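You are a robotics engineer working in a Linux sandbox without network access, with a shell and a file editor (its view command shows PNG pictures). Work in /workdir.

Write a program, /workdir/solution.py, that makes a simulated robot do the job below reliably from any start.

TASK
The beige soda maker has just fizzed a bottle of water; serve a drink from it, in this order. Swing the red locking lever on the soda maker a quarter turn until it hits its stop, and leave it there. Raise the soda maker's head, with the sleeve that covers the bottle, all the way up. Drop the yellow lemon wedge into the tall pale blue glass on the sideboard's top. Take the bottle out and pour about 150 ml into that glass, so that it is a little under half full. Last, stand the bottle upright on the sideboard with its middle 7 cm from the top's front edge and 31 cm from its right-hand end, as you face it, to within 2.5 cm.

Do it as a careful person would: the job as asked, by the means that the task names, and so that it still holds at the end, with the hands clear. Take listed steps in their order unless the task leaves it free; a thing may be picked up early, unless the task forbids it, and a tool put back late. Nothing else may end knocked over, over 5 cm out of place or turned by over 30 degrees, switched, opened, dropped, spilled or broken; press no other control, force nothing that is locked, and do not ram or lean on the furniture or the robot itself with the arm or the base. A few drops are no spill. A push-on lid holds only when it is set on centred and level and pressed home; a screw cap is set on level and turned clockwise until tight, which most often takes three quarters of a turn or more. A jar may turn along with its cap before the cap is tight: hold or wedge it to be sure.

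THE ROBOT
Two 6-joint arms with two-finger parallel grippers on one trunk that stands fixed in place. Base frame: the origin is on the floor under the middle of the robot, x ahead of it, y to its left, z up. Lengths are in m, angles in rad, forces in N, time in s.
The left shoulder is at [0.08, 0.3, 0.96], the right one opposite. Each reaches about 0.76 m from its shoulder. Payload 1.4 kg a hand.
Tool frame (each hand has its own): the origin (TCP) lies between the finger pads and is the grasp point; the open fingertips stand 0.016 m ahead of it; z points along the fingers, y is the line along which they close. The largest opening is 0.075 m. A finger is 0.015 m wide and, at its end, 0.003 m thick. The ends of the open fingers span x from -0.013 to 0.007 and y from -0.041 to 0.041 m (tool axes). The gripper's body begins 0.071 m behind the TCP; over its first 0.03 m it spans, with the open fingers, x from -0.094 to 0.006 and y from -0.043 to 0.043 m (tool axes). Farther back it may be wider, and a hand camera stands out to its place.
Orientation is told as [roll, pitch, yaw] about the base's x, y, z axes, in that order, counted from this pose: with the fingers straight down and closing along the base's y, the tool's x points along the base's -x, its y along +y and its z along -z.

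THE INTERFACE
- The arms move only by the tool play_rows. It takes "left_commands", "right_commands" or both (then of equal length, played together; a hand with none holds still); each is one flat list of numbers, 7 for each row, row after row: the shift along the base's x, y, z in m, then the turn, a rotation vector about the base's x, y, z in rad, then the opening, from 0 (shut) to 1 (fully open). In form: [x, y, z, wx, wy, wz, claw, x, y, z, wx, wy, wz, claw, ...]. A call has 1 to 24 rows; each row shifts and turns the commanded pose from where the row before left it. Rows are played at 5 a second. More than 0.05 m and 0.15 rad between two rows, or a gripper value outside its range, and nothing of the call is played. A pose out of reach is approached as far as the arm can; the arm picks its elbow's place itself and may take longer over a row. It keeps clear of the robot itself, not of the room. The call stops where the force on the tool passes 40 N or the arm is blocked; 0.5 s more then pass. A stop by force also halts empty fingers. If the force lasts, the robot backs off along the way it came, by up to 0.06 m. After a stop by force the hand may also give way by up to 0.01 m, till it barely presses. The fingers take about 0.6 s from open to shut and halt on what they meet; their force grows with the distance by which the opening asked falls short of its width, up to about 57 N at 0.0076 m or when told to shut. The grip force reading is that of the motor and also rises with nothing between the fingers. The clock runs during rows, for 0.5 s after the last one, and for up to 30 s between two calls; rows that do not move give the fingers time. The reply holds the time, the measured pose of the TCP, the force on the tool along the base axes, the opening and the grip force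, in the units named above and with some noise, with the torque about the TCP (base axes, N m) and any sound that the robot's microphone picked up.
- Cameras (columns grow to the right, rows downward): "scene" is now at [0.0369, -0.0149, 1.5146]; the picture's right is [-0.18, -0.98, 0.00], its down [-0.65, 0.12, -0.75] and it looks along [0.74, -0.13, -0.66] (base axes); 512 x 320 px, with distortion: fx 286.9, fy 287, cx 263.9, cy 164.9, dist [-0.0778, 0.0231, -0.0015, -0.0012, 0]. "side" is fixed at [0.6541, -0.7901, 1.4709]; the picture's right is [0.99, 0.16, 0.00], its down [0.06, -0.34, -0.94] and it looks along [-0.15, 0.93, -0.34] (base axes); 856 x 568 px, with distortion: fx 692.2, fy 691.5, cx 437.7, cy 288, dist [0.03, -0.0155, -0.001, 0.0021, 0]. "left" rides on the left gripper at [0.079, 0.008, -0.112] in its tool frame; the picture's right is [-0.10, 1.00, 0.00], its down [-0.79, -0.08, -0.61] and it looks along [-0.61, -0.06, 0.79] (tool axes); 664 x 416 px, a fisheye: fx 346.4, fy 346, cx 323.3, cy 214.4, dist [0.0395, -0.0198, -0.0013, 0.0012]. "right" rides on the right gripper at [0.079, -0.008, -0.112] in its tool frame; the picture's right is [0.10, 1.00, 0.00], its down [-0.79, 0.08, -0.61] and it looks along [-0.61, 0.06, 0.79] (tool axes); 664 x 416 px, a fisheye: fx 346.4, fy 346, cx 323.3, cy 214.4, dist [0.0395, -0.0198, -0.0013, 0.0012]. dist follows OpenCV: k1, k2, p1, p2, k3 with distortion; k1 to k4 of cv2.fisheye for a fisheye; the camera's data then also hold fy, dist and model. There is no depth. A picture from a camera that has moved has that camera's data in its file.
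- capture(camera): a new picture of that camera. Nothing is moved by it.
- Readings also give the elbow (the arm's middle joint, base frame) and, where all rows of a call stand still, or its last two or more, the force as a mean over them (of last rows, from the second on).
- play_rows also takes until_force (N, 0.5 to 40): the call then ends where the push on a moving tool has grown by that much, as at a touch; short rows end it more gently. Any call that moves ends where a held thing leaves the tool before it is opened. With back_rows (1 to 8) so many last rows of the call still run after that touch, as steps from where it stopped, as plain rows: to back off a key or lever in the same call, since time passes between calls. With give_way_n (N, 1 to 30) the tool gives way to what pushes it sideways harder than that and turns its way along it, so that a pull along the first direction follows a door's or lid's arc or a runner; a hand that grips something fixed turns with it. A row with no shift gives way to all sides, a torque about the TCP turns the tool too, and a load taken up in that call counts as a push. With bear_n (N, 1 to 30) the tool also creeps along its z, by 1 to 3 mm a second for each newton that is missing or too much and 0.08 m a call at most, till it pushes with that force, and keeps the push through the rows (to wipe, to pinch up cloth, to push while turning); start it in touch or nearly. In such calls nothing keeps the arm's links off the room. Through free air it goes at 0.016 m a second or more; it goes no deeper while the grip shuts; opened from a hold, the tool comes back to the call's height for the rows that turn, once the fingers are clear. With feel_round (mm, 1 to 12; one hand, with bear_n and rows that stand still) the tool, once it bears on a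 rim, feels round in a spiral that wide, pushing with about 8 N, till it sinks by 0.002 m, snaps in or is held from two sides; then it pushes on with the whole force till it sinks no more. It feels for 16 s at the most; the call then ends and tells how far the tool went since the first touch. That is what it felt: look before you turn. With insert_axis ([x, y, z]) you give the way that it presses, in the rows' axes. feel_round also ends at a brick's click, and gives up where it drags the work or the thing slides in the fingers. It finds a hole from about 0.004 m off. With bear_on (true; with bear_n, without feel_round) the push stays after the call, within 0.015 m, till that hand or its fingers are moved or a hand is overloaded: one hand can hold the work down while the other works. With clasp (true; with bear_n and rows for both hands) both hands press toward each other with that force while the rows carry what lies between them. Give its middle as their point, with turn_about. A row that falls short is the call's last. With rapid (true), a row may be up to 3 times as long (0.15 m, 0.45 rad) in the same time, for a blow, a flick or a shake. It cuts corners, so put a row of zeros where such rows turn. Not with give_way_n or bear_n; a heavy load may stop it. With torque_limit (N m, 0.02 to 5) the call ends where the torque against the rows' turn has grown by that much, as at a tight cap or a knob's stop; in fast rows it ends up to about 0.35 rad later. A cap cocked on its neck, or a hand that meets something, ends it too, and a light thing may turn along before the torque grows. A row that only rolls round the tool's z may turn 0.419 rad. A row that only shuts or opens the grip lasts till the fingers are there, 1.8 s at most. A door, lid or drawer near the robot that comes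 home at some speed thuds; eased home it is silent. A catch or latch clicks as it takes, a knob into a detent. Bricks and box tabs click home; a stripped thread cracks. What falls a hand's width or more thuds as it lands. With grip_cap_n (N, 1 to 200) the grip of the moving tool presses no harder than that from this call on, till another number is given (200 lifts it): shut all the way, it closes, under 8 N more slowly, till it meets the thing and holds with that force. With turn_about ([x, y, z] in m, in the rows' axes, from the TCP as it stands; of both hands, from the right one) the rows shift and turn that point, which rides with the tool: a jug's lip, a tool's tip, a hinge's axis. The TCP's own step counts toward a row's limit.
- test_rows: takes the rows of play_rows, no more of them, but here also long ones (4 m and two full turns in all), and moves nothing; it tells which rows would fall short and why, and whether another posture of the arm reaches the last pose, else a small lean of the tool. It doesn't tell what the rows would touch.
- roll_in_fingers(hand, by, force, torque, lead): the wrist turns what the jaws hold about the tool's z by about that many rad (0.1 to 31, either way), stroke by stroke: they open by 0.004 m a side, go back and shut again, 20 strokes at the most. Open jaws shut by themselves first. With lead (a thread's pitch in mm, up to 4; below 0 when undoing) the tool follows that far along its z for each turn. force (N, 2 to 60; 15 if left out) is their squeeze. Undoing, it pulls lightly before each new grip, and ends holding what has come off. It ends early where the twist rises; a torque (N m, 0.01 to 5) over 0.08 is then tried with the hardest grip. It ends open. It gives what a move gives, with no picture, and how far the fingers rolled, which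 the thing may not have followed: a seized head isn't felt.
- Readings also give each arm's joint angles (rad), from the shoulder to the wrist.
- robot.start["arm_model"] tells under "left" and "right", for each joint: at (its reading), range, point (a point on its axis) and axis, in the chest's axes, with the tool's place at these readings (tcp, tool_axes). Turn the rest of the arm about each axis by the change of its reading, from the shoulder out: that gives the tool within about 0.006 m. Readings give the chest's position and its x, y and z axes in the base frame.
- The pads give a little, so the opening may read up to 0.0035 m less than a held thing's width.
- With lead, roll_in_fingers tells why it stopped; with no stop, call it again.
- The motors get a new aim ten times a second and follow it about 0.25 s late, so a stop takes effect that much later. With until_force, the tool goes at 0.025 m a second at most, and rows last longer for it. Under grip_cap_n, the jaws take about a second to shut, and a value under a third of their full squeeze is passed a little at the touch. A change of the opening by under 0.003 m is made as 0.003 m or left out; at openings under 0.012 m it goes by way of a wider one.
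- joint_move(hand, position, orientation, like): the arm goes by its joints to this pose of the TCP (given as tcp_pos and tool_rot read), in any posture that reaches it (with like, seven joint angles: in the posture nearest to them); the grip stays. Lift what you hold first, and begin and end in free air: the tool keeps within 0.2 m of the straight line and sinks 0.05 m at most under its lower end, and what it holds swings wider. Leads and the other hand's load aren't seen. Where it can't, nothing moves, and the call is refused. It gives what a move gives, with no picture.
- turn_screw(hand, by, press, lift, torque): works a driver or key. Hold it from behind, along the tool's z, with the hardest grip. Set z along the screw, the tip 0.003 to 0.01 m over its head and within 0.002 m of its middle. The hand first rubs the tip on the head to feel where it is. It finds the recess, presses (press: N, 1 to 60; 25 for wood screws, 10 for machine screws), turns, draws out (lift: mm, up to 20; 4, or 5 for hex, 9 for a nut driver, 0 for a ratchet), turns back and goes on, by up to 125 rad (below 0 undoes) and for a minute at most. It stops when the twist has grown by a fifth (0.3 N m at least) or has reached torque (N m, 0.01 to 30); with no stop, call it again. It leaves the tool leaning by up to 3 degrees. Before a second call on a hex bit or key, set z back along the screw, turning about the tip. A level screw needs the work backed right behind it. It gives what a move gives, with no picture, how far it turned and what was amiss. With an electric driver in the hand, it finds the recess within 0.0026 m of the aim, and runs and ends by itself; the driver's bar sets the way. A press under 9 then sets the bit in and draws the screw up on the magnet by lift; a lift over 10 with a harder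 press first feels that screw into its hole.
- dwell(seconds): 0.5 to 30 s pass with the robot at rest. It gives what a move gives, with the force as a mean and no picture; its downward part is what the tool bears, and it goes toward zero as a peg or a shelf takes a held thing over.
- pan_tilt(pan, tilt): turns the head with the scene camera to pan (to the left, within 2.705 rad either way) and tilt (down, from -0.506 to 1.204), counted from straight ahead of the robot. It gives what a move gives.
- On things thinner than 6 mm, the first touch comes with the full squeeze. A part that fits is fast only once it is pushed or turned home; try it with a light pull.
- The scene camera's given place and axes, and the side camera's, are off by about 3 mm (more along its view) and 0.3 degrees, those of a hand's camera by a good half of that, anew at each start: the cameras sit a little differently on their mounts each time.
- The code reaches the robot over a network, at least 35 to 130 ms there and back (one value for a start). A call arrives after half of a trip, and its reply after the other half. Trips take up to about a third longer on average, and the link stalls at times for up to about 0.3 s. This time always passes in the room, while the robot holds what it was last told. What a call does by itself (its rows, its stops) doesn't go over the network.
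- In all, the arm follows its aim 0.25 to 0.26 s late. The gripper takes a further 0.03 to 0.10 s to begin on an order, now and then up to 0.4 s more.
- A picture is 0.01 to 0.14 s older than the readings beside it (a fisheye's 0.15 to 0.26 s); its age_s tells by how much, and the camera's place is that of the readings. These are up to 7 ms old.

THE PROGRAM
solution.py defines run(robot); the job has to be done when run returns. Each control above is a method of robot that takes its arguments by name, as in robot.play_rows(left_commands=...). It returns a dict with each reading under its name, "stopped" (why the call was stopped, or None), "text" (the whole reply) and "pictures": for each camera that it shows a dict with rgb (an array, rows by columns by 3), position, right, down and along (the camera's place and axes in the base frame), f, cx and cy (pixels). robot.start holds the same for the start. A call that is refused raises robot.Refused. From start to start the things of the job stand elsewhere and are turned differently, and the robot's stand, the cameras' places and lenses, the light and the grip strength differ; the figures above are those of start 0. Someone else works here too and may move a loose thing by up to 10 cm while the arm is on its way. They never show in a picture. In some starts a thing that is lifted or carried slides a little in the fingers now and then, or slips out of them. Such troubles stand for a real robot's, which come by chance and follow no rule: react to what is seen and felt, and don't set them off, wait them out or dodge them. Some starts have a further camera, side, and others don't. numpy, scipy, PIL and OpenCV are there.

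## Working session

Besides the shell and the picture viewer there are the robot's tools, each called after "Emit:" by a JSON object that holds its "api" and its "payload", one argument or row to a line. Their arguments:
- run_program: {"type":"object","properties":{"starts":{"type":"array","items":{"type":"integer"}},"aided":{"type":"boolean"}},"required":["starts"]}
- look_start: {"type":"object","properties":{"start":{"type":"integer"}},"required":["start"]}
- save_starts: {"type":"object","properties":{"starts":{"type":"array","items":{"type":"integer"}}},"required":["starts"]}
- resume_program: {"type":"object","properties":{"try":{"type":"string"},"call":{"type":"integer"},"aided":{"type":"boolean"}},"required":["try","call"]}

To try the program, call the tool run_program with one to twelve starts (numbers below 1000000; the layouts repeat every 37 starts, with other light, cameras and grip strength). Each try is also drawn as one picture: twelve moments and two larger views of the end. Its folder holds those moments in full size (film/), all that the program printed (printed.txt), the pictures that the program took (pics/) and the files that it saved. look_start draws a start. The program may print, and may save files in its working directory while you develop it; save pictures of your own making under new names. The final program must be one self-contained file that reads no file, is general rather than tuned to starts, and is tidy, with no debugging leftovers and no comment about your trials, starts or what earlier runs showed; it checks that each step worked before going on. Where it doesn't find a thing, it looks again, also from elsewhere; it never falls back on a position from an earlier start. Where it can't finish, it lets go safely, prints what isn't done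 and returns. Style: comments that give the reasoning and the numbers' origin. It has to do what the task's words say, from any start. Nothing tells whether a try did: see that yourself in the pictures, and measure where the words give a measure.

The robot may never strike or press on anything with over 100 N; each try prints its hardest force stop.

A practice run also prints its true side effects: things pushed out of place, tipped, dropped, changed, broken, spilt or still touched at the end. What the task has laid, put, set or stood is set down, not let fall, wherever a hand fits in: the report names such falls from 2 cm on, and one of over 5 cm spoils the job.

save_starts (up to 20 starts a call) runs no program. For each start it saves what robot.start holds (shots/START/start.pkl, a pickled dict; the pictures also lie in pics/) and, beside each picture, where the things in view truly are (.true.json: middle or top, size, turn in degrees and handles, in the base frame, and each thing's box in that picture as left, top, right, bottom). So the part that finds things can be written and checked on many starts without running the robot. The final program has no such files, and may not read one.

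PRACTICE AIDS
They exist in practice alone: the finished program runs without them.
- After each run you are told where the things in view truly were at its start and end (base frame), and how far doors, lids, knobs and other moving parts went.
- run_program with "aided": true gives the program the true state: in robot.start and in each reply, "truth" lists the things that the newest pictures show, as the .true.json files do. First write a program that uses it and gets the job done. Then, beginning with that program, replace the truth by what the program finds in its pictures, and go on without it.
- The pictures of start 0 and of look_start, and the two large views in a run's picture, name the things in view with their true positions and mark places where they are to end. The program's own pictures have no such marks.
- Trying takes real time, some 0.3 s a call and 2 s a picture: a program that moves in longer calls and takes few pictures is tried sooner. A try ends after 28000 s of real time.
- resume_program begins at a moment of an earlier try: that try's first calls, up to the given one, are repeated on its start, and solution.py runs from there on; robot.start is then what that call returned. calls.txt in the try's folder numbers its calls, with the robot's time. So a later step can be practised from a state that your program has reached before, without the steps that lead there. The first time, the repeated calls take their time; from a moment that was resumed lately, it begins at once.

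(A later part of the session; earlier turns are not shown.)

```bash
cd /workdir && cat src/10_geom.py src/25_things.py
```

```text
"""Serve a drink from the soda maker: lever, head, lemon wedge, 150 ml into the glass, bottle to its place.

The head's camera finds the things by fitting their outlines to the picture's edges. The arms are soft and lie
centimetres from where they read, so each hand is put right by its own camera just before it touches anything.
Each move is chosen among many postures, by reach and clearance. Each step is checked, and tried anew if it failed.
Lengths are in m, angles in rad and forces in N, unless told otherwise."""
import collections
import contextlib
import functools
import itertools
import re

import cv2
import numpy as np
from scipy.ndimage import gaussian_filter, maximum_filter
from scipy.spatial import ConvexHull
from scipy.spatial.transform import Rotation


class Trouble(Exception):
    """A step that can't be done or didn't work."""


class Hopeless(Trouble):
    """Trouble that another go would only make worse."""


# ---------------------------------------------------------------- small geometry

UP = np.array([0.0, 0.0, 1.0])
deg = np.radians


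def unit(v):
    return v / (np.linalg.norm(v, axis=-1, keepdims=True) + 1e-12)


def turn(v):
    return Rotation.from_rotvec(v).as_matrix()


def turn_of(R):
    return Rotation.from_matrix(R).as_rotvec()


def about(axis, angle):
    """Rotation about the x (0), y (1) or z (2) axis; the angle may be an array."""
    c, s = np.cos(angle), np.sin(angle)
    R = np.zeros(np.shape(angle) + (3, 3))
    i, j = (axis + 1) % 3, (axis + 2) % 3
    R[..., axis, axis], R[..., i, i], R[..., j, j], R[..., j, i], R[..., i, j] = 1, c, c, s, -s
    return R


def heading(angle):
    return np.array([np.cos(angle), np.sin(angle), 0.0])


def level(v):
    """The level direction that v points in."""
    return unit(v * [1, 1, 0])


def azimuth(v):
    return np.arctan2(v[1], v[0])


def wrap(angle):
    return (angle + np.pi) % (2 * np.pi) - np.pi


FINGERS_DOWN = np.diag([-1.0, 1.0, -1.0])


def aim(yaw, pitch, roll=0.0):
    """Tool axes with the fingers along yaw, pitch above level; at roll 0 the camera hangs below."""
    return about(2, yaw) @ about(1, -np.pi / 2 - pitch) @ FINGERS_DOWN @ about(2, roll)


def between(a, b, step=0.01, angle=0.06):
    """Poses (place, axes) on the straight way from a to b, without a."""
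    d, w = b[0] - a[0], turn_of(b[1] @ a[1].T)
    n = max(1, int(np.ceil(max(np.linalg.norm(d) / step, np.linalg.norm(w) / angle))))
    return [(a[0] + d * k / n, turn(w * k / n) @ a[1]) for k in range(1, n + 1)]


def along(poses, step=0.01, angle=0.06):
    return poses[:1] + [p for a, b in zip(poses, poses[1:]) for p in between(a, b, step, angle)]


# ---------------------------------------------------------------- the arms' kinematics and shape
# Lengths and ranges are those of robot.start["arm_model"], without its idle third joint.

SIDE = {"left": 1.0, "right": -1.0}
UPPER_ARM, FOREARM, FOREARM_KINK, WRIST = 0.264, 0.2522, 0.240, 0.0741
REACH = UPPER_ARM + FOREARM  # from the shoulder to the knuckle, which is the wrist's first joint
WRIST_TO_TCP = np.array([0.0441, 0.0, 0.1662])
JOINT_LOW = np.array([-2.583, -1.536, 0.035, -1.536, 0.035, -2.059])
JOINT_HIGH = np.array([3.019, 2.059, 3.054, 1.536, 3.107, 2.059])
FULL_GAP = 0.075


def mount(side):
    return np.array([0.06, 0.3 * SIDE[side], 0.96])


def bearing(side, point):
    return azimuth(point - mount(side))


def stance_of(side, poses):
    """Each pose as the arm's swing, the knuckle's reach and height, and the wrist's pitch, yaw and roll."""
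    P, R = np.array([p[0] for p in poses]), np.array([p[1] for p in poses])
    W = P - R @ WRIST_TO_TCP - mount(side)
    swing = np.arctan2(W[:, 1], W[:, 0])
    R = about(2, -swing) @ R
    x, z = R[:, :, 0], R[:, :, 2]
    tip = (np.arctan2(z[:, 0], z[:, 2]) + np.pi / 2) % (2 * np.pi) - np.pi / 2
    x0 = np.stack([np.cos(tip), 0 * tip, -np.sin(tip)], 1)
    return np.stack([swing, np.hypot(W[:, 0], W[:, 1]) - WRIST * np.sin(tip), W[:, 2] - WRIST * np.cos(tip), tip,
                     np.arcsin(np.clip(z[:, 1], -1, 1)),
                     np.arctan2((x * np.cross(z, x0)).sum(1), (x * x0).sum(1))], 1)


def poses_of(side, stances):
    swing, r, h, tip, yaw, roll = np.transpose(stances)
    R = about(2, swing) @ about(1, tip) @ about(0, -yaw) @ about(2, roll)
    r, h = r + WRIST * np.sin(tip), h + WRIST * np.cos(tip)
    return list(zip(mount(side) + np.stack([r * np.cos(swing), r * np.sin(swing), h], 1) + R @ WRIST_TO_TCP, R))


def span_of(stances):
    """The knuckle's distance from the shoulder, which lies 0.02 m off the axis of the swing."""
    return np.hypot(stances[:, 1] - 0.02, stances[:, 2])


def stretched(stances, span):
    """The stances with the knuckle that far from the shoulder."""
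    result = stances.copy()
    result[:, 1:3] = [0.02, 0] + (stances[:, 1:3] - [0.02, 0]) * (span / span_of(stances))[:, None]
    return result


def joints_for(side, poses):
    """Joint angles (elbow up) for each pose, and the spare reach in m (below 0: out of reach)."""
    s, (swing, r, h, tip, yaw, roll) = SIDE[side], stance_of(side, poses).T
    span = np.hypot(r - 0.02, h)
    bend = np.arccos(np.clip((span ** 2 - UPPER_ARM ** 2 - FOREARM ** 2) / (2 * UPPER_ARM * FOREARM), -1, 1))
    lean = np.arctan2(r - 0.02, h) - np.arctan2(FOREARM * np.sin(bend), UPPER_ARM + FOREARM * np.cos(bend))
    Q = np.stack([-s * swing, lean, bend + FOREARM_KINK, tip - lean - bend - FOREARM_KINK,
                  np.pi / 2 + s * yaw, -s * roll], 1)
    # A radian short of a joint's end counts like 0.1 m of reach.
    spare = np.minimum(REACH - span, 0.1 * np.minimum(Q - JOINT_LOW, JOINT_HIGH - Q).min(1))
    return Q, spare


def links_at(side, Q):
    """The TCP's places and axes for rows of joint angles, and balls that fill the arm up to the wrist."""
    s, Q = SIDE[side], np.atleast_2d(Q)
    swing = about(2, -s * Q[:, 0])

    def ray_at(angle):
        return (swing @ np.stack([np.sin(angle), 0 * angle, np.cos(angle)], 1)[..., None])[..., 0]

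    tip = Q[:, 1] + Q[:, 2] + Q[:, 3]
    shoulder = mount(side) + 0.02 * swing[:, :, 0]
    elbow = shoulder + UPPER_ARM * ray_at(Q[:, 1])
    knuckle = elbow + FOREARM * ray_at(Q[:, 1] + Q[:, 2] - FOREARM_KINK)
    wrist = knuckle + WRIST * ray_at(tip)
    R = swing @ about(1, tip) @ about(0, -s * (Q[:, 4] - np.pi / 2)) @ about(2, -s * Q[:, 5])
    heel, outward = elbow + 0.06 * ray_at(Q[:, 1] + Q[:, 2] - np.pi / 2), ray_at(tip - np.pi / 2)
    balls = [shoulder + (elbow - shoulder) * t for t in (0.35, 0.55, 0.75, 1.0)]
    balls += [heel + (knuckle - heel) * t for t in np.linspace(0, 1, 7)]
    balls += [(knuckle + wrist) / 2, wrist + 0.045 * outward, wrist + 0.07 * outward]
    return wrist + R @ WRIST_TO_TCP, R, np.stack(balls, 1)


# Radii of those balls, measured in pictures: upper arm, elbow, forearm, wrist and its motor.
LINK_RADII = np.array([0.04] * 3 + [0.055] + [0.04] * 7 + [0.038, 0.04, 0.04])
# Sections of a finger, measured likewise: z, x from, x to, thickness. It is a tapering plate.
FINGER = np.array([[0.016, -0.009, 0.006, 0.003], [-0.012, -0.028, 0.008, 0.007],
                   [-0.055, -0.060, 0.011, 0.024], [-0.080, -0.075, 0.011, 0.024]])
# Its outline in the hand's camera: out along the inner face, round the tip, and back along the outer face.
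FINGER_OUTLINE = np.array([[-39.5, 0.6, -30], [-7.5, 0.6, 16.7], [5.4, 0.6, 16.7], [5.4, 3.3, 16.7],
                           [7, 7.3, -13], [9, 18.2, -45]]) / 1000


def finger_points(gap, sign, depths=FINGER[:, 0], across=2):
    cut = [[np.interp(-z, -FINGER[:, 0], FINGER[:, k]) for k in (1, 2, 3)] for z in depths]
    return np.array([[x, sign * y, z] for z, (x0, x1, thick) in zip(depths, cut)
                     for x in np.linspace(x0, x1, across) for y in (gap / 2, gap / 2 + thick)])


def inside_finger(local):
    """How far points of the tool frame lie within the fingers' outline, seen along the line of closing."""
    x, z = local[..., 0], local[..., 2]
    x0, x1 = (np.interp(-z, -FINGER[:, 0], FINGER[:, k]) for k in (1, 2))
    return np.minimum(np.minimum(0.83 * (x - x0), x1 - x), FINGER[0, 0] - z)  # that edge slants by 34 degrees


@functools.lru_cache(None)
def hand_balls(side, gap):
    """Balls (x, y, z, radius in the tool frame) that fill a hand: fingers, body, motor and camera."""
    depths = [0.016, 0.004, -0.012, -0.026, -0.04, -0.055, -0.07]
    balls = [[*p, 0.001] for sign in (1, -1) for p in finger_points(gap, sign, depths, 3)]
    balls += [[x, y, -0.086, 0.016] for x in (-0.079, -0.056, -0.032, -0.009) for y in (-0.028, 0, 0.028)]
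    balls += [[-0.044, 0, z, 0.036] for z in (-0.115, -0.145, -0.175)]
    balls += [[x, 0.005 * SIDE[side], -0.122, 0.009] for x in (0.0, 0.017, 0.034, 0.051, 0.068)]
    return np.array(balls + [[0.086, 0.008 * SIDE[side], -0.12, 0.021]])


# ---------------------------------------------------------------- what is in the way

def block(middle, yaw, half_a, half_b, low, high, corner=0.0):
    """An upright box with rounded upright edges, as a row of numbers."""
    return [middle[0], middle[1], yaw, half_a, half_b, low, high, corner]


def post(middle, radius, low, high):
    return block(middle, 0.0, radius, radius, low, high, radius)


def distance_to(blocks, P):
    """Signed distance from each point to the nearest block."""
    x, y, yaw, half_a, half_b, low, high, corner = np.asarray(blocks).T
    dx, dy = P[..., 0, None] - x, P[..., 1, None] - y
    a = np.abs(dx * np.cos(yaw) + dy * np.sin(yaw)) - half_a + corner
    b = np.abs(dy * np.cos(yaw) - dx * np.sin(yaw)) - half_b + corner
    flat = np.hypot(np.maximum(a, 0), np.maximum(b, 0)) + np.minimum(np.maximum(a, b), 0) - corner
    tall = np.maximum(low - P[..., 2, None], P[..., 2, None] - high)
    return (np.hypot(np.maximum(flat, 0), np.maximum(tall, 0)) + np.minimum(np.maximum(flat, tall), 0)).min(-1)


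def gaps_to(blocks, poses, balls):
    """For each pose, the least gap between the blocks and balls that ride with the tool."""
    centres = np.array([p + balls[:, :3] @ R.T for p, R in poses])
    return (distance_to(blocks, centres) - balls[:, 3]).min(1)


def clearance(side, poses, balls, blocks):
    """The same for the whole arm. Its links count 0.01 m thicker, since no camera checks where they are."""
    links = links_at(side, joints_for(side, poses)[0])[2]
    return np.minimum(gaps_to(blocks, poses, balls), (distance_to(blocks, links) - LINK_RADII - 0.01).min(1))



# ---------------------------------------------------------------- the things
# Their sizes were measured in calibrated pictures. Where they stand is always seen anew.

TOP = 0.86  # height of the sideboard's top
# The maker's frame: origin under the nozzle, a toward its back, b to its left, z from the floor.
PIVOT = np.array([0.050, -0.058, 1.185])  # the lever's shaft, at half height of its red flag
HEAD_TRAVEL = 0.135
TAB_UNDERSIDE = 1.1227
BASE_TOP = 0.874
MAKER_BODY = {
    "base": rounded_box((-0.0705, 0.160), (-0.065, 0.065), (TOP, BASE_TOP), 0.04, 0.003),
    "column": rounded_box((0.0594, 0.1557), (-0.0502, 0.0502), (BASE_TOP, 1.30), 0.0285, 0.0065),
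    "rail": rounded_box((0.0577, 0.0604), (-0.0113, 0.0113), (1.09, 1.2895))}
MAKER_HEAD = {
    "head": rounded_box((-0.0493, 0.0562), (-0.04, 0.04), (1.1124, 1.1553), 0.025, 0.0095),
    "tab": rounded_box((-0.0746, -0.0483), (-0.025, 0.025), (TAB_UNDERSIDE, 1.1326), 0.002, 0.002),
    "collar": lathe((0.0233, 1.1042), (0.0233, 1.1134))}
FLAG = rounded_box((-0.0038, 0.0038), (-0.0305, 0.018), (-0.012, 0.012), 0.002, 0.002)
LATCH_TOP, HEAD_UNDERSIDE = 1.168, 1.1124
# The bottle, from its foot up: body, cone and neck.
BOTTLE_R, NECK_R, SHOULDER_H, NECK_H, BOTTLE_H = 0.04, 0.0165, 0.1575, 0.213, 0.23
BOTTLE = {"clear bottle": lathe((BOTTLE_R, 0), (BOTTLE_R, SHOULDER_H), (NECK_R, NECK_H))}
NECK = {"clear neck": lathe((NECK_R, NECK_H), (NECK_R, BOTTLE_H)),
        "clear ring": lathe((0.021, NECK_H - 0.0017), (0.021, NECK_H - 0.0003))}
GLASS_R, RIM, GLASS_FLOOR = 0.036, TOP + 0.13, TOP + 0.008
GLASS = {"clear glass": lathe((0.0317, TOP), (GLASS_R, RIM)),
         "clear glass, outer rim": lathe((GLASS_R, RIM - 3e-4), (GLASS_R, RIM)),
         "clear glass, inner rim": lathe((0.0337, RIM - 3e-4), (0.0337, RIM))}
GLASS_INSIDE = {"clear inside": lathe((0.0287, GLASS_FLOOR), (0.0335, RIM))}  # from close by, this shows as well
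LEMON = rounded_box((-0.021, 0.021), (-0.006, 0.006), (TOP, TOP + 0.014), 0.0055)
LEMON_Z = TOP + 0.007
FILTER = {"tank": lathe((0.0676, 0.142), (0.0747, 0.36)), "ring": lathe((0.078, 0.257), (0.078, 0.263))}  # on legs
SLAB, TOP_DEPTH = 0.02, 0.5  # the thickness of the sideboard's top, and from its front edge to the wall


def moved(solids, place):
    return {name: place + solid for name, solid in solids.items()}


def glass_inside(z):
    """The glass's inner radius at that height."""
    return np.interp(z, [GLASS_FLOOR, RIM], [0.0287, 0.0335])


def glass_holds(z):
    """The ml in the glass with the water at that height: a cone's frustum, less 5 ml for the wedge."""
    r0, r = glass_inside(GLASS_FLOOR), glass_inside(z)
    return 1e6 * np.pi / 3 * (z - GLASS_FLOOR) * (r0 * r0 + r0 * r + r * r) - 5


def tilt_that_leaves(ml):
    """The bottle's tilt at which so much lies under its lip, summed over slices of its inside."""
    z, x = np.arange(0.004, BOTTLE_H, 0.001)[:, None], np.arange(-BOTTLE_R, BOTTLE_R, 0.0005)
    lip = NECK_R - 0.0025
    r = np.interp(z, [SHOULDER_H, NECK_H], [BOTTLE_R - 0.001, lip])
    cells = np.sqrt(np.maximum(r * r - x * x, 0))  # twice this in m, by 1 by 0.5 mm, is this in ml
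    tilts = deg(np.arange(100, 39, -1.0))
    return np.interp(ml, [cells[(z - BOTTLE_H) * np.cos(t) < (x - lip) * np.sin(t)].sum() for t in tilts], tilts)


class Frame:
    """Where a thing stands and which way it faces."""

    def __init__(self, x, y, yaw=0.0):
        self.origin, self.yaw = np.array([x, y, 0.0]), yaw

    def place(self, local):
        return self.origin + np.asarray(local) @ about(2, self.yaw).T

    def local(self, point):
        return (np.asarray(point) - self.origin) @ about(2, self.yaw)


class Maker(Frame):
    def __init__(self, x, y, yaw, lever=0.0, lift=0.0):
        super().__init__(x, y, yaw)
        self.lever, self.lift = lever, lift

    def solids(self, bottle=True):
        parts = {**MAKER_BODY, **moved(MAKER_HEAD, self.lift * UP), "flag": PIVOT + FLAG @ about(2, self.lever).T,
                 **(moved(BOTTLE, BASE_TOP * UP) if bottle else {})}
        return {name: self.place(solid) for name, solid in parts.items()}

    def changed(self, **numbers):
        x, y, _ = self.origin
        return Maker(**{"x": x, "y": y, "yaw": self.yaw, "lever": self.lever, "lift": self.lift, **numbers})

    def body_blocks(self):
        return [block(self.place([0.045, 0, 0]), self.yaw, 0.115, 0.065, TOP, BASE_TOP, 0.04),
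                block(self.place([0.107, 0, 0]), self.yaw, 0.05, 0.05, TOP, 1.30, 0.028),
                block(self.place([0.075, -0.055, 0]), self.yaw, 0.032, 0.014, 1.14, 1.153)]  # the lever's bracket

    def head_blocks(self):
        """Head, collar, fizz button, nozzle and, last, the tab."""
        z = self.lift
        return [block(self.place([0.003, 0, 0]), self.yaw, 0.053, 0.04, 1.119 + z, 1.148 + z, 0.025),
                block(self.place([0.003, 0, 0]), self.yaw, 0.048, 0.035, HEAD_UNDERSIDE + z, 1.156 + z, 0.02),
                post(self.origin, 0.0233, 1.104 + z, 1.12 + z),
                post(self.place([0.005, 0, 0]), 0.022, 1.15 + z, 1.164 + z),
                post(self.origin, 0.003, 0.976 + z, 1.11 + z),
                block(self.place([-0.06, 0, 0]), self.yaw, 0.015, 0.025, TAB_UNDERSIDE + z, 1.133 + z)]

    def lever_blocks(self):
        """The red flag and the steel latch under it."""
        yaw = self.yaw + self.lever
        pivot, left = self.place(PIVOT), heading(yaw + np.pi / 2)
        return [block(pivot - 0.006 * left, yaw, 0.004, 0.0245, 1.173, 1.197),
                block(pivot + 0.017 * left, yaw, 0.005, 0.023, 1.156, LATCH_TOP)]


def bottle_blocks(foot):
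    z = foot[2]
    return [post(foot, BOTTLE_R, z, z + 0.172), post(foot, 0.034, z, z + 0.192), post(foot, 0.026, z, z + NECK_H),
            post(foot, NECK_R, z, z + BOTTLE_H)]
```

```bash
cd /workdir && cat src/20_vision.py src/40_finding.py
```

```text
# ---------------------------------------------------------------- pictures

class View:
    """A picture with its camera. hidden marks pixels that show the robot itself."""

    def __init__(self, camera):
        self.rgb, self.f = camera["rgb"], camera["f"]
        self.eye = np.asarray(camera["position"], float)
        self.axes = np.array([camera["right"], camera["down"], camera["along"]], float)
        self.focal = np.array([self.f, camera.get("fy", self.f)])
        self.centre = np.array([camera["cx"], camera["cy"]])
        self.fisheye = camera.get("model") == "fisheye"
        self.k = np.r_[camera.get("dist", []), np.zeros(5)]
        self.height, self.width = self.rgb.shape[:2]
        self.hidden = np.zeros((self.height, self.width), np.uint8)
        # Logarithms make the light's strength and cast drop out of all differences.
        # The channels are brightness, red against blue, and green against the two.
        r, g, b = np.moveaxis(np.log(self.rgb.astype(np.float32) + 12), 2, 0)
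        self.tones = cv2.GaussianBlur(np.dstack([(r + g + b) / 3, 2 * (r - b), 2 * g - r - b]), (0, 0), 0.7)
        self._edges = None

    def _bend(self, a, b):
        k1, k2, p1, p2, k3 = self.k[:5]
        rr = a * a + b * b
        return (1 + rr * (k1 + rr * (k2 + rr * k3)), 2 * p1 * a * b + p2 * (rr + 2 * a * a),
                p1 * (rr + 2 * b * b) + 2 * p2 * a * b)

    def _swell(self, angle):
        return np.polyval([*self.k[3::-1], 1], angle * angle)

    def pixel(self, P):
        x, y, z = np.moveaxis((np.asarray(P) - self.eye) @ self.axes.T, -1, 0)
        if self.fisheye:
            r = np.hypot(x, y) + 1e-12
            angle = np.minimum(np.arctan2(r, z), 1.6)
            u, v = np.array([x, y]) / r * angle * self._swell(angle)
        else:
            z = np.maximum(z, 0.4 * np.hypot(x, y) + 1e-6)  # the lens model holds only near the picture
            scale, du, dv = self._bend(x / z, y / z)
            u, v = x / z * scale + du, y / z * scale + dv
        return np.stack([u, v], -1) * self.focal + self.centre

    def ray(self, pixels):
        u, v = np.moveaxis((np.asarray(pixels, float) - self.centre) / self.focal, -1, 0)
        if self.fisheye:
            angle = r = np.hypot(u, v) + 1e-12
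            for _ in range(10):
                angle = r / self._swell(angle)
            d = [u / r * np.sin(angle), v / r * np.sin(angle), np.cos(angle)]
        else:
            a, b = u, v
            for _ in range(20):
                scale, du, dv = self._bend(a, b)
                a, b = (u - du) / scale, (v - dv) / scale
            d = [a, b, np.ones_like(a)]
        return unit(np.stack(d, -1) @ self.axes)

    def on_level(self, pixels, z):
        d = self.ray(pixels)
        return self.eye + d * (z - self.eye[2]) / d[..., 2:]

    def correct(self, shift, twist):
        """Move the camera to where it was found to be."""
        self.eye, self.axes = self.eye + shift, self.axes @ twist.T

    def sample(self, pixels, image=None):
        q = np.asarray(pixels, np.float32)
        return cv2.remap(self.tones if image is None else image, q[..., 0], q[..., 1], cv2.INTER_LINEAR,
                         borderMode=cv2.BORDER_REPLICATE)

    def shows(self, pixels, margin=3):
        u, v = np.moveaxis(np.round(pixels).astype(int), -1, 0)
        inside = (u >= margin) & (u < self.width - margin) & (v >= margin) & (v < self.height - margin)
        return inside & (self.hidden[np.clip(v, 0, self.height - 1), np.clip(u, 0, self.width - 1)] == 0)

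    def rim(self, solid):
        """Indices of the corners on a convex solid's outline."""
        d = solid - self.eye
        w = unit(unit(d).mean(0))
        u = unit(np.cross(w, [0.01, 0.02, 1.0]))
        flat = np.stack([d @ u, d @ np.cross(w, u)], 1) / np.maximum(d @ w, 1e-3)[:, None]
        return ConvexHull(flat, qhull_options="QJ").vertices

    def cover(self, solid, grow=0):
        """Mask of the pixels that a convex solid covers."""
        corners = solid[self.rim(solid)]
        loop = np.linspace(corners, np.roll(corners, -1, 0), 8, endpoint=False, axis=1).reshape(-1, 3)
        mask = np.zeros_like(self.hidden)
        cv2.fillPoly(mask, [np.round(self.pixel(loop)).astype(np.int32)], 1)
        return cv2.dilate(mask, np.ones((2 * grow + 1,) * 2, np.uint8))

    def edges(self):
        """Twelve maps, one per direction, of how clear an edge across that direction is (0 to 1)."""
        if self._edges is None:
            soft = cv2.GaussianBlur(self.tones, (0, 0), 0.8)
            gx, gy = cv2.Sobel(soft, -1, 1, 0) / 8, cv2.Sobel(soft, -1, 0, 1) / 8
            size = [np.linalg.norm(gx * np.float32(np.cos(t)) + gy * np.float32(np.sin(t)), axis=2)
                    for t in np.arange(12) * np.pi / 12]
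            lead = [np.maximum(size[k] - 1.5 * size[k - 6], 0) * (self.hidden == 0) for k in range(12)]
            self._edges = np.array([cv2.GaussianBlur(e / (e + 0.03), (0, 0), 1.2) for e in lead])
        return self._edges

    def blobs(self, mask, least):
        """The pixels (u, v) of each patch of the mask, largest first."""
        count, labels, stats, _ = cv2.connectedComponentsWithStats((mask & (self.hidden == 0)).astype(np.uint8))
        order = sorted((k for k in range(1, count) if stats[k, 4] >= least), key=lambda k: -stats[k, 4])
        return [np.argwhere(labels == k)[:, ::-1] for k in order]


# ---------------------------------------------------------------- fitting shapes to a picture's edges
# A shape is a function from a few numbers (place, turn, ...) to named convex solids. Those whose
# name begins with "clear" hide nothing.

def rounded_box(a, b, z, corner=0.0, edge=0.0):
    """Corners of a box over the ranges a, b, z; corner rounds its upright edges, edge its level ones."""
    steps = [(edge - edge * np.cos(t), edge - edge * np.sin(t)) for t in (deg([0, 45, 90]) if edge else [0])]
    middles = [(a[1] - corner, b[1] - corner), (a[0] + corner, b[1] - corner),
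               (a[0] + corner, b[0] + corner), (a[1] - corner, b[0] + corner)]
    return np.array([[ma + (corner - inset) * np.cos(t), mb + (corner - inset) * np.sin(t), level]
                     for rise, inset in steps for level in (z[0] + rise, z[1] - rise)
                     for k, (ma, mb) in enumerate(middles)
                     for t in deg(90 * k + np.linspace(0, 90, 5 if corner else 1))])


def lathe(*profile):
    """Corners of a round solid from (radius, height) pairs."""
    t = np.arange(32) * np.pi / 16
    return np.concatenate([np.stack([r * np.cos(t), r * np.sin(t), z + 0 * t], 1) for r, z in profile])


def behind(solid, eye, P):
    """Which points the solid hides from the eye. It counts 1.5 mm smaller, so as not to hide its own skin."""
    planes = ConvexHull(solid).equations
    near, far = (Q @ planes[:, :3].T + planes[:, 3] + 0.0015 for Q in (eye, P))
    t = near / (near - far + 1e-12)
    enters, leaves = np.where((near > 0) & (far < 0), t, 0).max(1), np.where((near < 0) & (far > 0), t, 1).min(1)
    return (enters < leaves) & ~((near > 0) & (far > 0)).any(1)


class Outline:
    """Points along the visible outlines of solids, which can be followed as the solids move."""

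    def __init__(self, view, solids, spacing):
        self.view, rows, first = view, [], 0
        for k, solid in enumerate(solids.values()):
            i = view.rim(solid)
            j, d = np.roll(i, -1), solid - view.eye
            length = np.linalg.norm(unit(d[j]) - unit(d[i]), axis=1) * view.f
            ends = np.r_[0, np.cumsum(length)]
            s = np.arange(spacing / 2, ends[-1], spacing)
            e = np.searchsorted(ends, s) - 1
            t, far = (s - ends[e]) / length[e], np.linalg.norm(d, axis=1)
            t = t * far[i[e]] / (t * far[i[e]] + (1 - t) * far[j[e]])
            rows.append([i[e] + first, j[e] + first, t, np.full(len(t), k)])
            first += len(solid)
        self.i, self.j, self.t, part = (np.concatenate(column) for column in zip(*rows))
        P = self.points(solids)
        keep = view.shows(view.pixel(P)) & ((P - view.eye) @ view.axes[2] > 0.02)
        for k, (name, solid) in enumerate(solids.items()):
            if not name.startswith("clear"):
                others = keep & (part != k)
                keep[others] = ~behind(solid, view.eye, P[others])
        self.i, self.j, self.t = self.i[keep], self.j[keep], self.t[keep]
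        self.names = np.array(list(solids))[part[keep]]
        self.pixels = view.pixel(P[keep])
        self.tangents = unit(view.pixel(self.points(solids, 1e-3)) - self.pixels)
        self.normals = self.tangents @ [[0, 1], [-1, 0]]
        self.kinds = np.round(np.arctan2(self.normals[:, 1], self.normals[:, 0]) * 12 / np.pi).astype(int) % 12

    def points(self, solids, further=0.0):
        V = np.concatenate(list(solids.values()))
        return V[self.i] + (self.t[:, None] + further) * (V[self.j] - V[self.i])

    def slopes(self, shape, x, spread):
        """The points' pixels at x, and how far they move for one spread of each number."""
        at = [self.view.pixel(self.points(shape(x + 0.01 * dx))) for dx in np.vstack([0 * spread, np.diag(spread)])]
        return at[0], 100 * (np.stack(at[1:], 2) - at[0][..., None])

    def steps(self, reach):
        """Along each point's normal: the offsets of the picture's edges, and their clearness (0 to 1)."""
        s = np.arange(-reach - 1, reach + 1.01, 0.5)
        across = self.pixels[:, None] + s[:, None] * self.normals[:, None]
        tones = np.mean([self.view.sample(across + a * self.tangents[:, None]) for a in (-1.5, 0, 1.5)], 0)
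        g = np.linalg.norm(tones[:, 2:] - tones[:, :-2], axis=2)
        a, b, c = g[:, :-2], g[:, 1:-1], g[:, 2:]
        offsets = s[2:-2] + 0.25 * np.clip((c - a) / np.maximum(2 * b - a - c, 1e-6), -1, 1)
        return offsets, np.where((b >= a) & (b > c), b * b / (b * b + 0.04 ** 2), 0)


class Fit:
    """The numbers x found, how well each outline point lies on an edge (0 to 1), and x's uncertainty."""

    def __init__(self, x, hits=np.zeros(0), names=np.zeros(0, str), error=None):
        self.x, self.hits, self.names, self.error = x, hits, names, error
        self.score = float(hits.mean()) if len(hits) else 0.0

    def part(self, name):
        hits = self.hits[np.char.startswith(self.names, name)]
        return float(hits.mean()) if len(hits) >= 4 else 0.0


def settle(view, shape, x, guess, spread, widths=(3.0, 1.8, 1.1), spacing=3.0):
    """Pull the outline onto the edges near it, in ever narrower bands (px); guess +- spread is the prior."""
    for width in widths:
        line = Outline(view, shape(x), spacing)
        if len(line.pixels) < 10:
            return Fit(x)
        A = np.einsum("ij,ijk->ik", line.normals, line.slopes(shape, x, spread)[1])
        offsets, clearness = line.steps(int(3 * width) + 2)
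        z = np.zeros(len(x))
        for _ in range(6):
            pull = clearness * np.exp(-0.5 * ((offsets - (A @ z)[:, None]) / width) ** 2)
            total = pull.sum(1)
            # Neighbouring points err alike, so four of them count as one.
            weight = total / (total + 0.25) / (4 * width ** 2)
            H = A.T @ (A * weight[:, None]) + np.eye(len(x))
            z = np.linalg.solve(H, A.T @ (weight * (pull * offsets).sum(1) / (total + 1e-9)) + (guess - x) / spread)
        x = x + z * spread
    return Fit(x, pull.max(1), line.names, np.sqrt(np.diag(np.linalg.inv(H))) * spread)


def seek(view, shape, guesses, spread, reach, tries=4):
    """Slide the outline of each guess over the picture by up to reach px, and settle it from the best places.

    The first guess is the likeliest, and the middle of the prior."""
    line = Outline(view, shape(guesses[0]), 7.0)
    if len(line.pixels) < 8:
        return Fit(guesses[0])
    pad = reach + 40
    maps = np.pad(view.edges(), ((0, 0), (pad, pad), (pad, pad)))
    places = []
    for x in guesses:
        q = view.pixel(line.points(shape(x)))
        cells = np.clip(np.round(q).astype(int), -39, [view.width + 38, view.height + 38]) + pad
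        match = sum(maps[k, v - reach:v + reach + 1:2, u - reach:u + reach + 1:2]
                    for k, (u, v) in zip(line.kinds, cells))
        for v, u in np.argwhere((match == maximum_filter(match, 5)) & (match > 0.8 * match.max())):
            places.append((match[v, u], x, q + [2 * u - reach, 2 * v - reach]))
    tried, fits = [], [Fit(guesses[0])]
    for _, x, q in sorted(places, key=lambda place: -place[0]):
        if len(tried) < tries and all(np.abs(q - other).mean() > 2.5 for other in tried):
            tried.append(q)
            for _ in range(2):
                pixels, A = line.slopes(shape, x, spread)
                A, miss = A.reshape(-1, len(x)) / 6, (q - pixels).ravel() / 6
                x = x + spread * np.linalg.solve(A.T @ A + np.eye(len(x)), A.T @ miss + (guesses[0] - x) / spread)
            fits.append(settle(view, shape, x, guesses[0], spread))
    return max(fits, key=lambda fit: fit.score)


def as_seen(solids, eye, x):
    """The solids as they appear if the camera is off by the shift x[:3] and the turn x[3:6]."""
    R = turn(x[3:6])
    return {name: eye + (solid - eye - x[:3]) @ R for name, solid in solids.items()}


def camera_error(view, solids, shift, twist):
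    """Fit how far the camera is off, which may be by about that shift and turn.

    Sliding the outline stands in for two of the turns. The third turn and the shifts are tried in ever finer steps."""
    spread, best = np.repeat([shift, twist], 3), Fit(np.zeros(6))
    steps = np.array([np.r_[shift * np.array(s[:3]), twist * s[3] * view.axes[2]]
                      for s in itertools.product((0, -1, 1), repeat=4)])
    for share in (1.3, 0.45):
        reach = int(2 * share * view.f * twist) + 8
        fit = seek(view, lambda x: as_seen(solids, view.eye, x), best.x + share * steps, spread, reach)
        best = max(best, fit, key=lambda fit: fit.score)
    return best


def slight_error(view, solids, guess=np.zeros(6)):
    """Fit how far the camera is off, where that is known to some 0.003 m and 0.7 degrees."""
    return seek(view, lambda x: as_seen(solids, view.eye, x), guess[None], np.repeat([0.003, 0.012], 3), 16, 2)

# ---------------------------------------------------------------- finding things

HEAD_CAMERA_ERROR = np.repeat([0.003, deg(0.3)], 3)  # as the robot's description gives it
# Outlines that fit score 0.6 to 0.85; laid over something else they score under 0.55.
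GOOD_FIT = 0.56
FAIR_FIT = 0.5  # enough for a thing that is known to be there, and is partly faint or hidden


def edge_match(view, solids, parts=None):
    """How well the outline of the solids, or of some of them, lies on the picture's edges as it stands (0 to 1)."""
    line = Outline(view, solids, 3.0)
    u, v = np.round(line.pixels).astype(int).T
    match = view.edges()[line.kinds, v, u][np.isin(line.names, list(parts or solids))]
    return float(match.sum() / (len(match) + 8))


def is_red(view):
    """The flag's pixels. Wood has as much green as lies midway between its red and blue; the flag has far less."""
    return (view.tones[..., 2] < -0.4) & (view.tones[..., 1] > 1.2)


def is_yellow(view):
    """The lemon's pixels: they have far more green than wood has, and less blue."""
    return (view.tones[..., 2] > 0.38) & (view.tones[..., 1] > 1.5)


def find_maker(view):
    """The maker and the camera's error, or None. The red flag tells about where it is, the outline the rest."""
    guesses = []
    for blob in view.blobs(is_red(view), 10)[:5]:
        flag = view.on_level(blob.mean(0), PIVOT[2])
        if np.hypot(*flag[:2]) < 1.2 and view.ray(blob.mean(0))[2] < 0:
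            for yaw in np.arctan2(flag[1], flag[0]) + deg(np.arange(-80, 81, 8)):
                x = np.r_[(flag - about(2, yaw) @ (PIVOT + FLAG.mean(0)))[:2], yaw]
                guesses.append((edge_match(view, Maker(*x).solids()), np.r_[x, np.zeros(6)]))
    fits = [settle(view, lambda x: as_seen(Maker(*x[:3]).solids(), view.eye, x[3:]), guess, guess,
                   np.r_[0.02, 0.02, 0.15, HEAD_CAMERA_ERROR])
            for _, guess in sorted(guesses, key=lambda guess: -guess[0])[:3]]
    best = max(fits, key=lambda fit: fit.score, default=Fit(None))
    return (Maker(*best.x[:3]), best.x[3:]) if best.score > GOOD_FIT else None


def find_top(view, maker):
    """The top's front right corner, facing as the top does, or None. It lies where the wood's colour ends."""
    def tones_at(frame, a, b, z):
        pixels = view.pixel(frame.place(np.stack(np.broadcast_arrays(a[:, None], b, z), -1)))
        return view.sample(pixels)[..., 1], view.shows(pixels)

    def first_end(tones, seen):
        """Along the first axis: the index at which the wood ends in most columns, and the share of these."""
        wood, both = np.abs(tones - colour) < 0.55, seen[:-4] & seen[4:]
        on_top = np.logical_and.accumulate((wood & seen).sum(1) >= 0.15 * seen.sum(1))  # the floor is of wood, too
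        ends = on_top[:-4] * (wood[:-4] & ~wood[4:] & both).sum(1) / (both.sum(1) + 15)
        near = np.nonzero((ends > 0.6 * ends.max()) & (np.abs(np.arange(len(ends)) - ends.argmax()) < 4))[0]
        return np.average(near, weights=ends[near]) + 2 if len(near) else 0, ends.max()

    tones, seen = tones_at(maker, np.arange(-0.17, -0.08, 0.01), np.arange(-0.15, 0.35, 0.01), TOP)
    if not seen.any():
        return None
    colour, step, fronts = np.median(tones[seen]), 0.003, []
    # The slab's front face is of the same wood, so that the colour ends at its lower edge.
    for turned in deg(np.arange(-30, 30.1, 1.0)):
        frame = Frame(*maker.origin[:2], maker.yaw + turned)
        k, share = first_end(*tones_at(frame, np.arange(-0.1, -0.5, -step), np.arange(-0.2, 0.6, 0.008), TOP - SLAB))
        fronts.append((share, turned, -0.1 - k * step))
    share, turned, front = np.transpose(fronts)
    weights = np.maximum(share - 0.8 * share.max(), 1e-9)
    frame = Frame(*maker.origin[:2], maker.yaw + np.average(turned, weights=weights))
    front = np.average(front, weights=weights)
    tones, seen = tones_at(frame, front + np.arange(0.03, 0.47, 0.004), np.arange(-0.08, -0.8, -step), TOP)
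    k, end_share = first_end(tones.T, seen.T)
    if min(share.max(), end_share) < 0.3:
        return None
    end = -0.08 - k * step
    end += max(end - frame.local(view.eye)[1], 0) * SLAB / (view.eye[2] - TOP)  # from beyond, the end's face shows too
    return Frame(*frame.place([front, end, 0])[:2], frame.yaw)


def find_glass(view, spots):
    """The glass's foot, sought at these spots, or None. It is bluer than whatever is seen on either side of it."""
    across = np.cross(UP, unit((spots - view.eye) * [1, 1, 0]))
    offsets = GLASS_R * np.array([-1.35, -0.55, 0, 0.55, 1.35])
    heights = TOP + np.arange(0.015, 0.13, 0.015)
    pixels = view.pixel(spots[:, None, None] + heights[:, None, None] * UP + offsets[:, None] * across[:, None, None])
    warmth = view.sample(pixels.reshape(len(spots), -1, 2))[..., 1].reshape(pixels.shape[:-1])
    step = np.clip(warmth[..., [0, 4]].min(-1) - warmth[..., 1:4].max(-1), -0.2, 0.3)
    bluer = (step * view.shows(pixels).all(-1)).mean(1)
    fits = [Fit(None)]
    while bluer.max() > 0.05 and len(fits) < 4:
        guess = spots[bluer.argmax(), :2]
        bluer[np.linalg.norm(spots[:, :2] - guess, axis=1) < 0.04] = 0
        fits.append(settle(view, lambda x: moved(GLASS, np.r_[x, 0]), guess, guess, np.full(2, 0.02), spacing=2.0))
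    best = max(fits, key=lambda fit: fit.score)
    return np.r_[best.x, 0] if best.score > GOOD_FIT else None


def floor_colours(view, glass):
    """How warm the colour is at spots on the glass's floor. A wedge makes some of them warmer by 0.15 to 0.5."""
    steps = np.arange(-0.022, 0.023, 0.002)
    spots = [[x, y, GLASS_FLOOR + 0.002] for x in steps for y in steps if np.hypot(x, y) < 0.022]
    return view.sample(view.pixel(glass + spots)[None])[0, :, 1]


def find_lemon(view, may_lie_at):
    """The wedge as it lies on the top, or None: a yellow patch of its size, turned as the patch is drawn out."""
    def patch_of(frame):
        solid = frame.place(LEMON)
        m = cv2.moments(view.pixel(solid[view.rim(solid)]).astype(np.float32))
        return m["m00"], np.array([[m["m10"], m["m01"]], [m["mu20"] - m["mu02"], 2 * m["mu11"]]]) / m["m00"]

    # Overexposed wood looks a little yellow, too. So the yellowest patch comes first.
    for blob in sorted(view.blobs(is_yellow(view), 12), key=lambda b: -np.median(view.tones[b[:, 1], b[:, 0], 2])):
        middle, spread = blob.mean(0), np.cov(blob.T)
        spot = view.on_level(middle, LEMON_Z)
        if view.ray(middle)[2] > -0.05 or not may_lie_at(spot):
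            continue
        drawn_out = [spread[0, 0] - spread[1, 1], 2 * spread[0, 1]]
        frame = min((Frame(*spot[:2], yaw) for yaw in deg(np.arange(0, 180, 4))),
                    key=lambda frame: np.linalg.norm(patch_of(frame)[1][1] - drawn_out))
        area, (centre, _) = patch_of(frame)
        if 0.45 < len(blob) / area < 2.2:
            return Frame(*(2 * spot - view.on_level(centre, LEMON_Z))[:2], frame.yaw)
    return None


# The maker's moving parts: their solids, and the values that they may take.
MOVING = {"lever": (["flag"], deg(np.arange(0, 91, 3))), "lift": (list(MAKER_HEAD), np.arange(0, 0.136, 0.003))}


def fit_moving(view, maker, name, shift, twist):
    """Fit the camera's error and, as a seventh number, the maker's lever or lift. It may not be as expected."""
    parts, values = MOVING[name]
    spread, fits = np.r_[np.repeat([shift, twist], 3) / 2, 3 * values[1]], []

    def shape(x):
        return as_seen(maker.changed(**{name: x[6]}).solids(), view.eye, x)

    for left_out in ([], parts):
        error = camera_error(view, {k: v for k, v in maker.solids().items() if k not in left_out}, shift, twist).x
        match = np.array([edge_match(view, shape(np.r_[error, value]), parts) for value in values])
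        peaks = sorted(np.nonzero(match == maximum_filter(match, 3))[0], key=lambda k: -match[k])[:3]
        fits += [settle(view, shape, guess, guess, spread) for guess in (np.r_[error, values[k]] for k in peaks)]
        best = max(fits, key=lambda fit: fit.score + fit.part(parts[0]))
        if best.score > GOOD_FIT and abs(best.x[6] - getattr(maker, name)) < 2 * values[1]:
            break
    return best


def find_near(view, solids, foot, within):
    """The foot of a round thing that stands about there, or None."""
    reach = int(within * view.f / np.linalg.norm(foot + 0.1 * UP - view.eye)) + 4
    steps = within / 2 * np.array(list(itertools.product((0, -1, 1), repeat=2)))
    fit = seek(view, lambda x: moved(solids, np.r_[x, foot[2]]), foot[:2] + steps, np.full(2, within), reach)
    is_there = fit.score > GOOD_FIT and np.linalg.norm(fit.x - foot[:2]) < 1.3 * within
    return np.r_[fit.x, foot[2]] if is_there else None


def under_neck(view, foot):
    """The spot under the neck of a bottle found there. Half on the maker's base, it leans by 11 degrees."""
    def placed(x, points):
        """With its middle at x[:2], leaning by x[2:] about x and y, and with the rim of its foot on the top."""
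        rise = BOTTLE_H / 2 + BOTTLE_R * np.linalg.norm(x[2:])
        return np.r_[x[:2], foot[2] + rise] + (points - BOTTLE_H / 2 * UP) @ turn(np.r_[x[2:], 0]).T

    def fit(lean, shift):
        guess = np.r_[foot[:2] + shift * np.cross(lean, UP)[:2], lean[:2]]
        return settle(view, lambda x: {name: placed(x, solid) for name, solid in BOTTLE.items()}, guess, guess,
                      np.r_[0.02, 0.02, [0.002 + 0.2 * np.linalg.norm(lean)] * 2])

    best = max((fit(deg(11) * heading(way), shift) for way in deg(np.arange(0, 360, 45)) for shift in (0, 0.1)),
               key=lambda fit: fit.score)
    if best.score < fit(0 * UP, 0).score + 0.05:
        return foot
    return np.r_[placed(best.x, NECK_H * UP)[:2], foot[2]]


def unrolled(view, axis, radii, heights):
    """The tones on a round wall, by height and by angle from its point nearest the camera; those angles."""
    angles = deg(np.arange(-180, 180, 3))
    around = np.array([heading(azimuth(view.eye - axis) + angle) for angle in angles])
    pixels = view.pixel(axis * [1, 1, 0] + np.multiply.outer(radii + 0 * heights, around) + heights[:, None, None] * UP)
    return np.where(view.shows(pixels)[..., None], view.sample(pixels), np.nan), np.abs(angles)


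def bottle_holds(view, foot):
    """The ml in the standing bottle, or None. It looks some 9% brighter below the water's line than above it.

    Shadows on its floor show through the wall as well, but their edges are soft, and so count for less."""
    heights = foot[2] + np.arange(0.024, SHOULDER_H + 0.005, 0.001)
    wall, angles = unrolled(view, foot, BOTTLE_R - 0.001, heights)
    wall = wall[:, angles < deg(55), 0]
    step = np.nan_to_num(np.clip(wall[:-6] - wall[6:], -0.1, 0.1)).mean(1)
    sharp = step[7:-7] - (np.maximum(step[:-14], 0) + np.maximum(step[14:], 0)) / 2
    if sharp.max() < 0.03 or np.isnan(wall).mean() > 0.1:
        return None
    peak = (sharp > 0.7 * sharp.max()) & (np.abs(np.arange(len(sharp)) - sharp.argmax()) < 6)
    return 1e6 * np.pi * (BOTTLE_R - 0.001) ** 2 * (heights[10:-10][peak].mean() - foot[2] - 0.002)


def water_lines(view, glass):
    """Heights in the glass, as ml, and how much each looks like the water's edge.

    On the near wall, that is a dark line with a brighter and warmer colour under it. On the far wall, it is darker
    under it. The weights were fitted to pictures of the glass being filled. Below 0.02 m, the wedge is in the way."""
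    heights = np.arange(TOP + 0.017, RIM - 0.022, 0.0005)
    wall, angles = unrolled(view, glass, glass_inside(heights), heights)
    wall = gaussian_filter(wall, (1.4, 1.5, 0), mode=("nearest", "wrap", "nearest"))
    under, at, over = wall[:-12], wall[6:-6], wall[12:]
    brighter, warmer = np.moveaxis(np.nan_to_num(np.clip((under - over)[..., :2] * [1, 0.5], -0.08, 0.08)), -1, 0)
    dark_line = np.nan_to_num(np.clip((under + over) / 2 - at, -0.06, 0.06))[..., 0]
    near, far = (brighter + 0.9 * warmer + 1.2 * dark_line)[:, angles < deg(50)], brighter[:, angles > deg(125)]
    return glass_holds(heights[6:-6]), near.mean(1) - 0.75 * far.mean(1)
```

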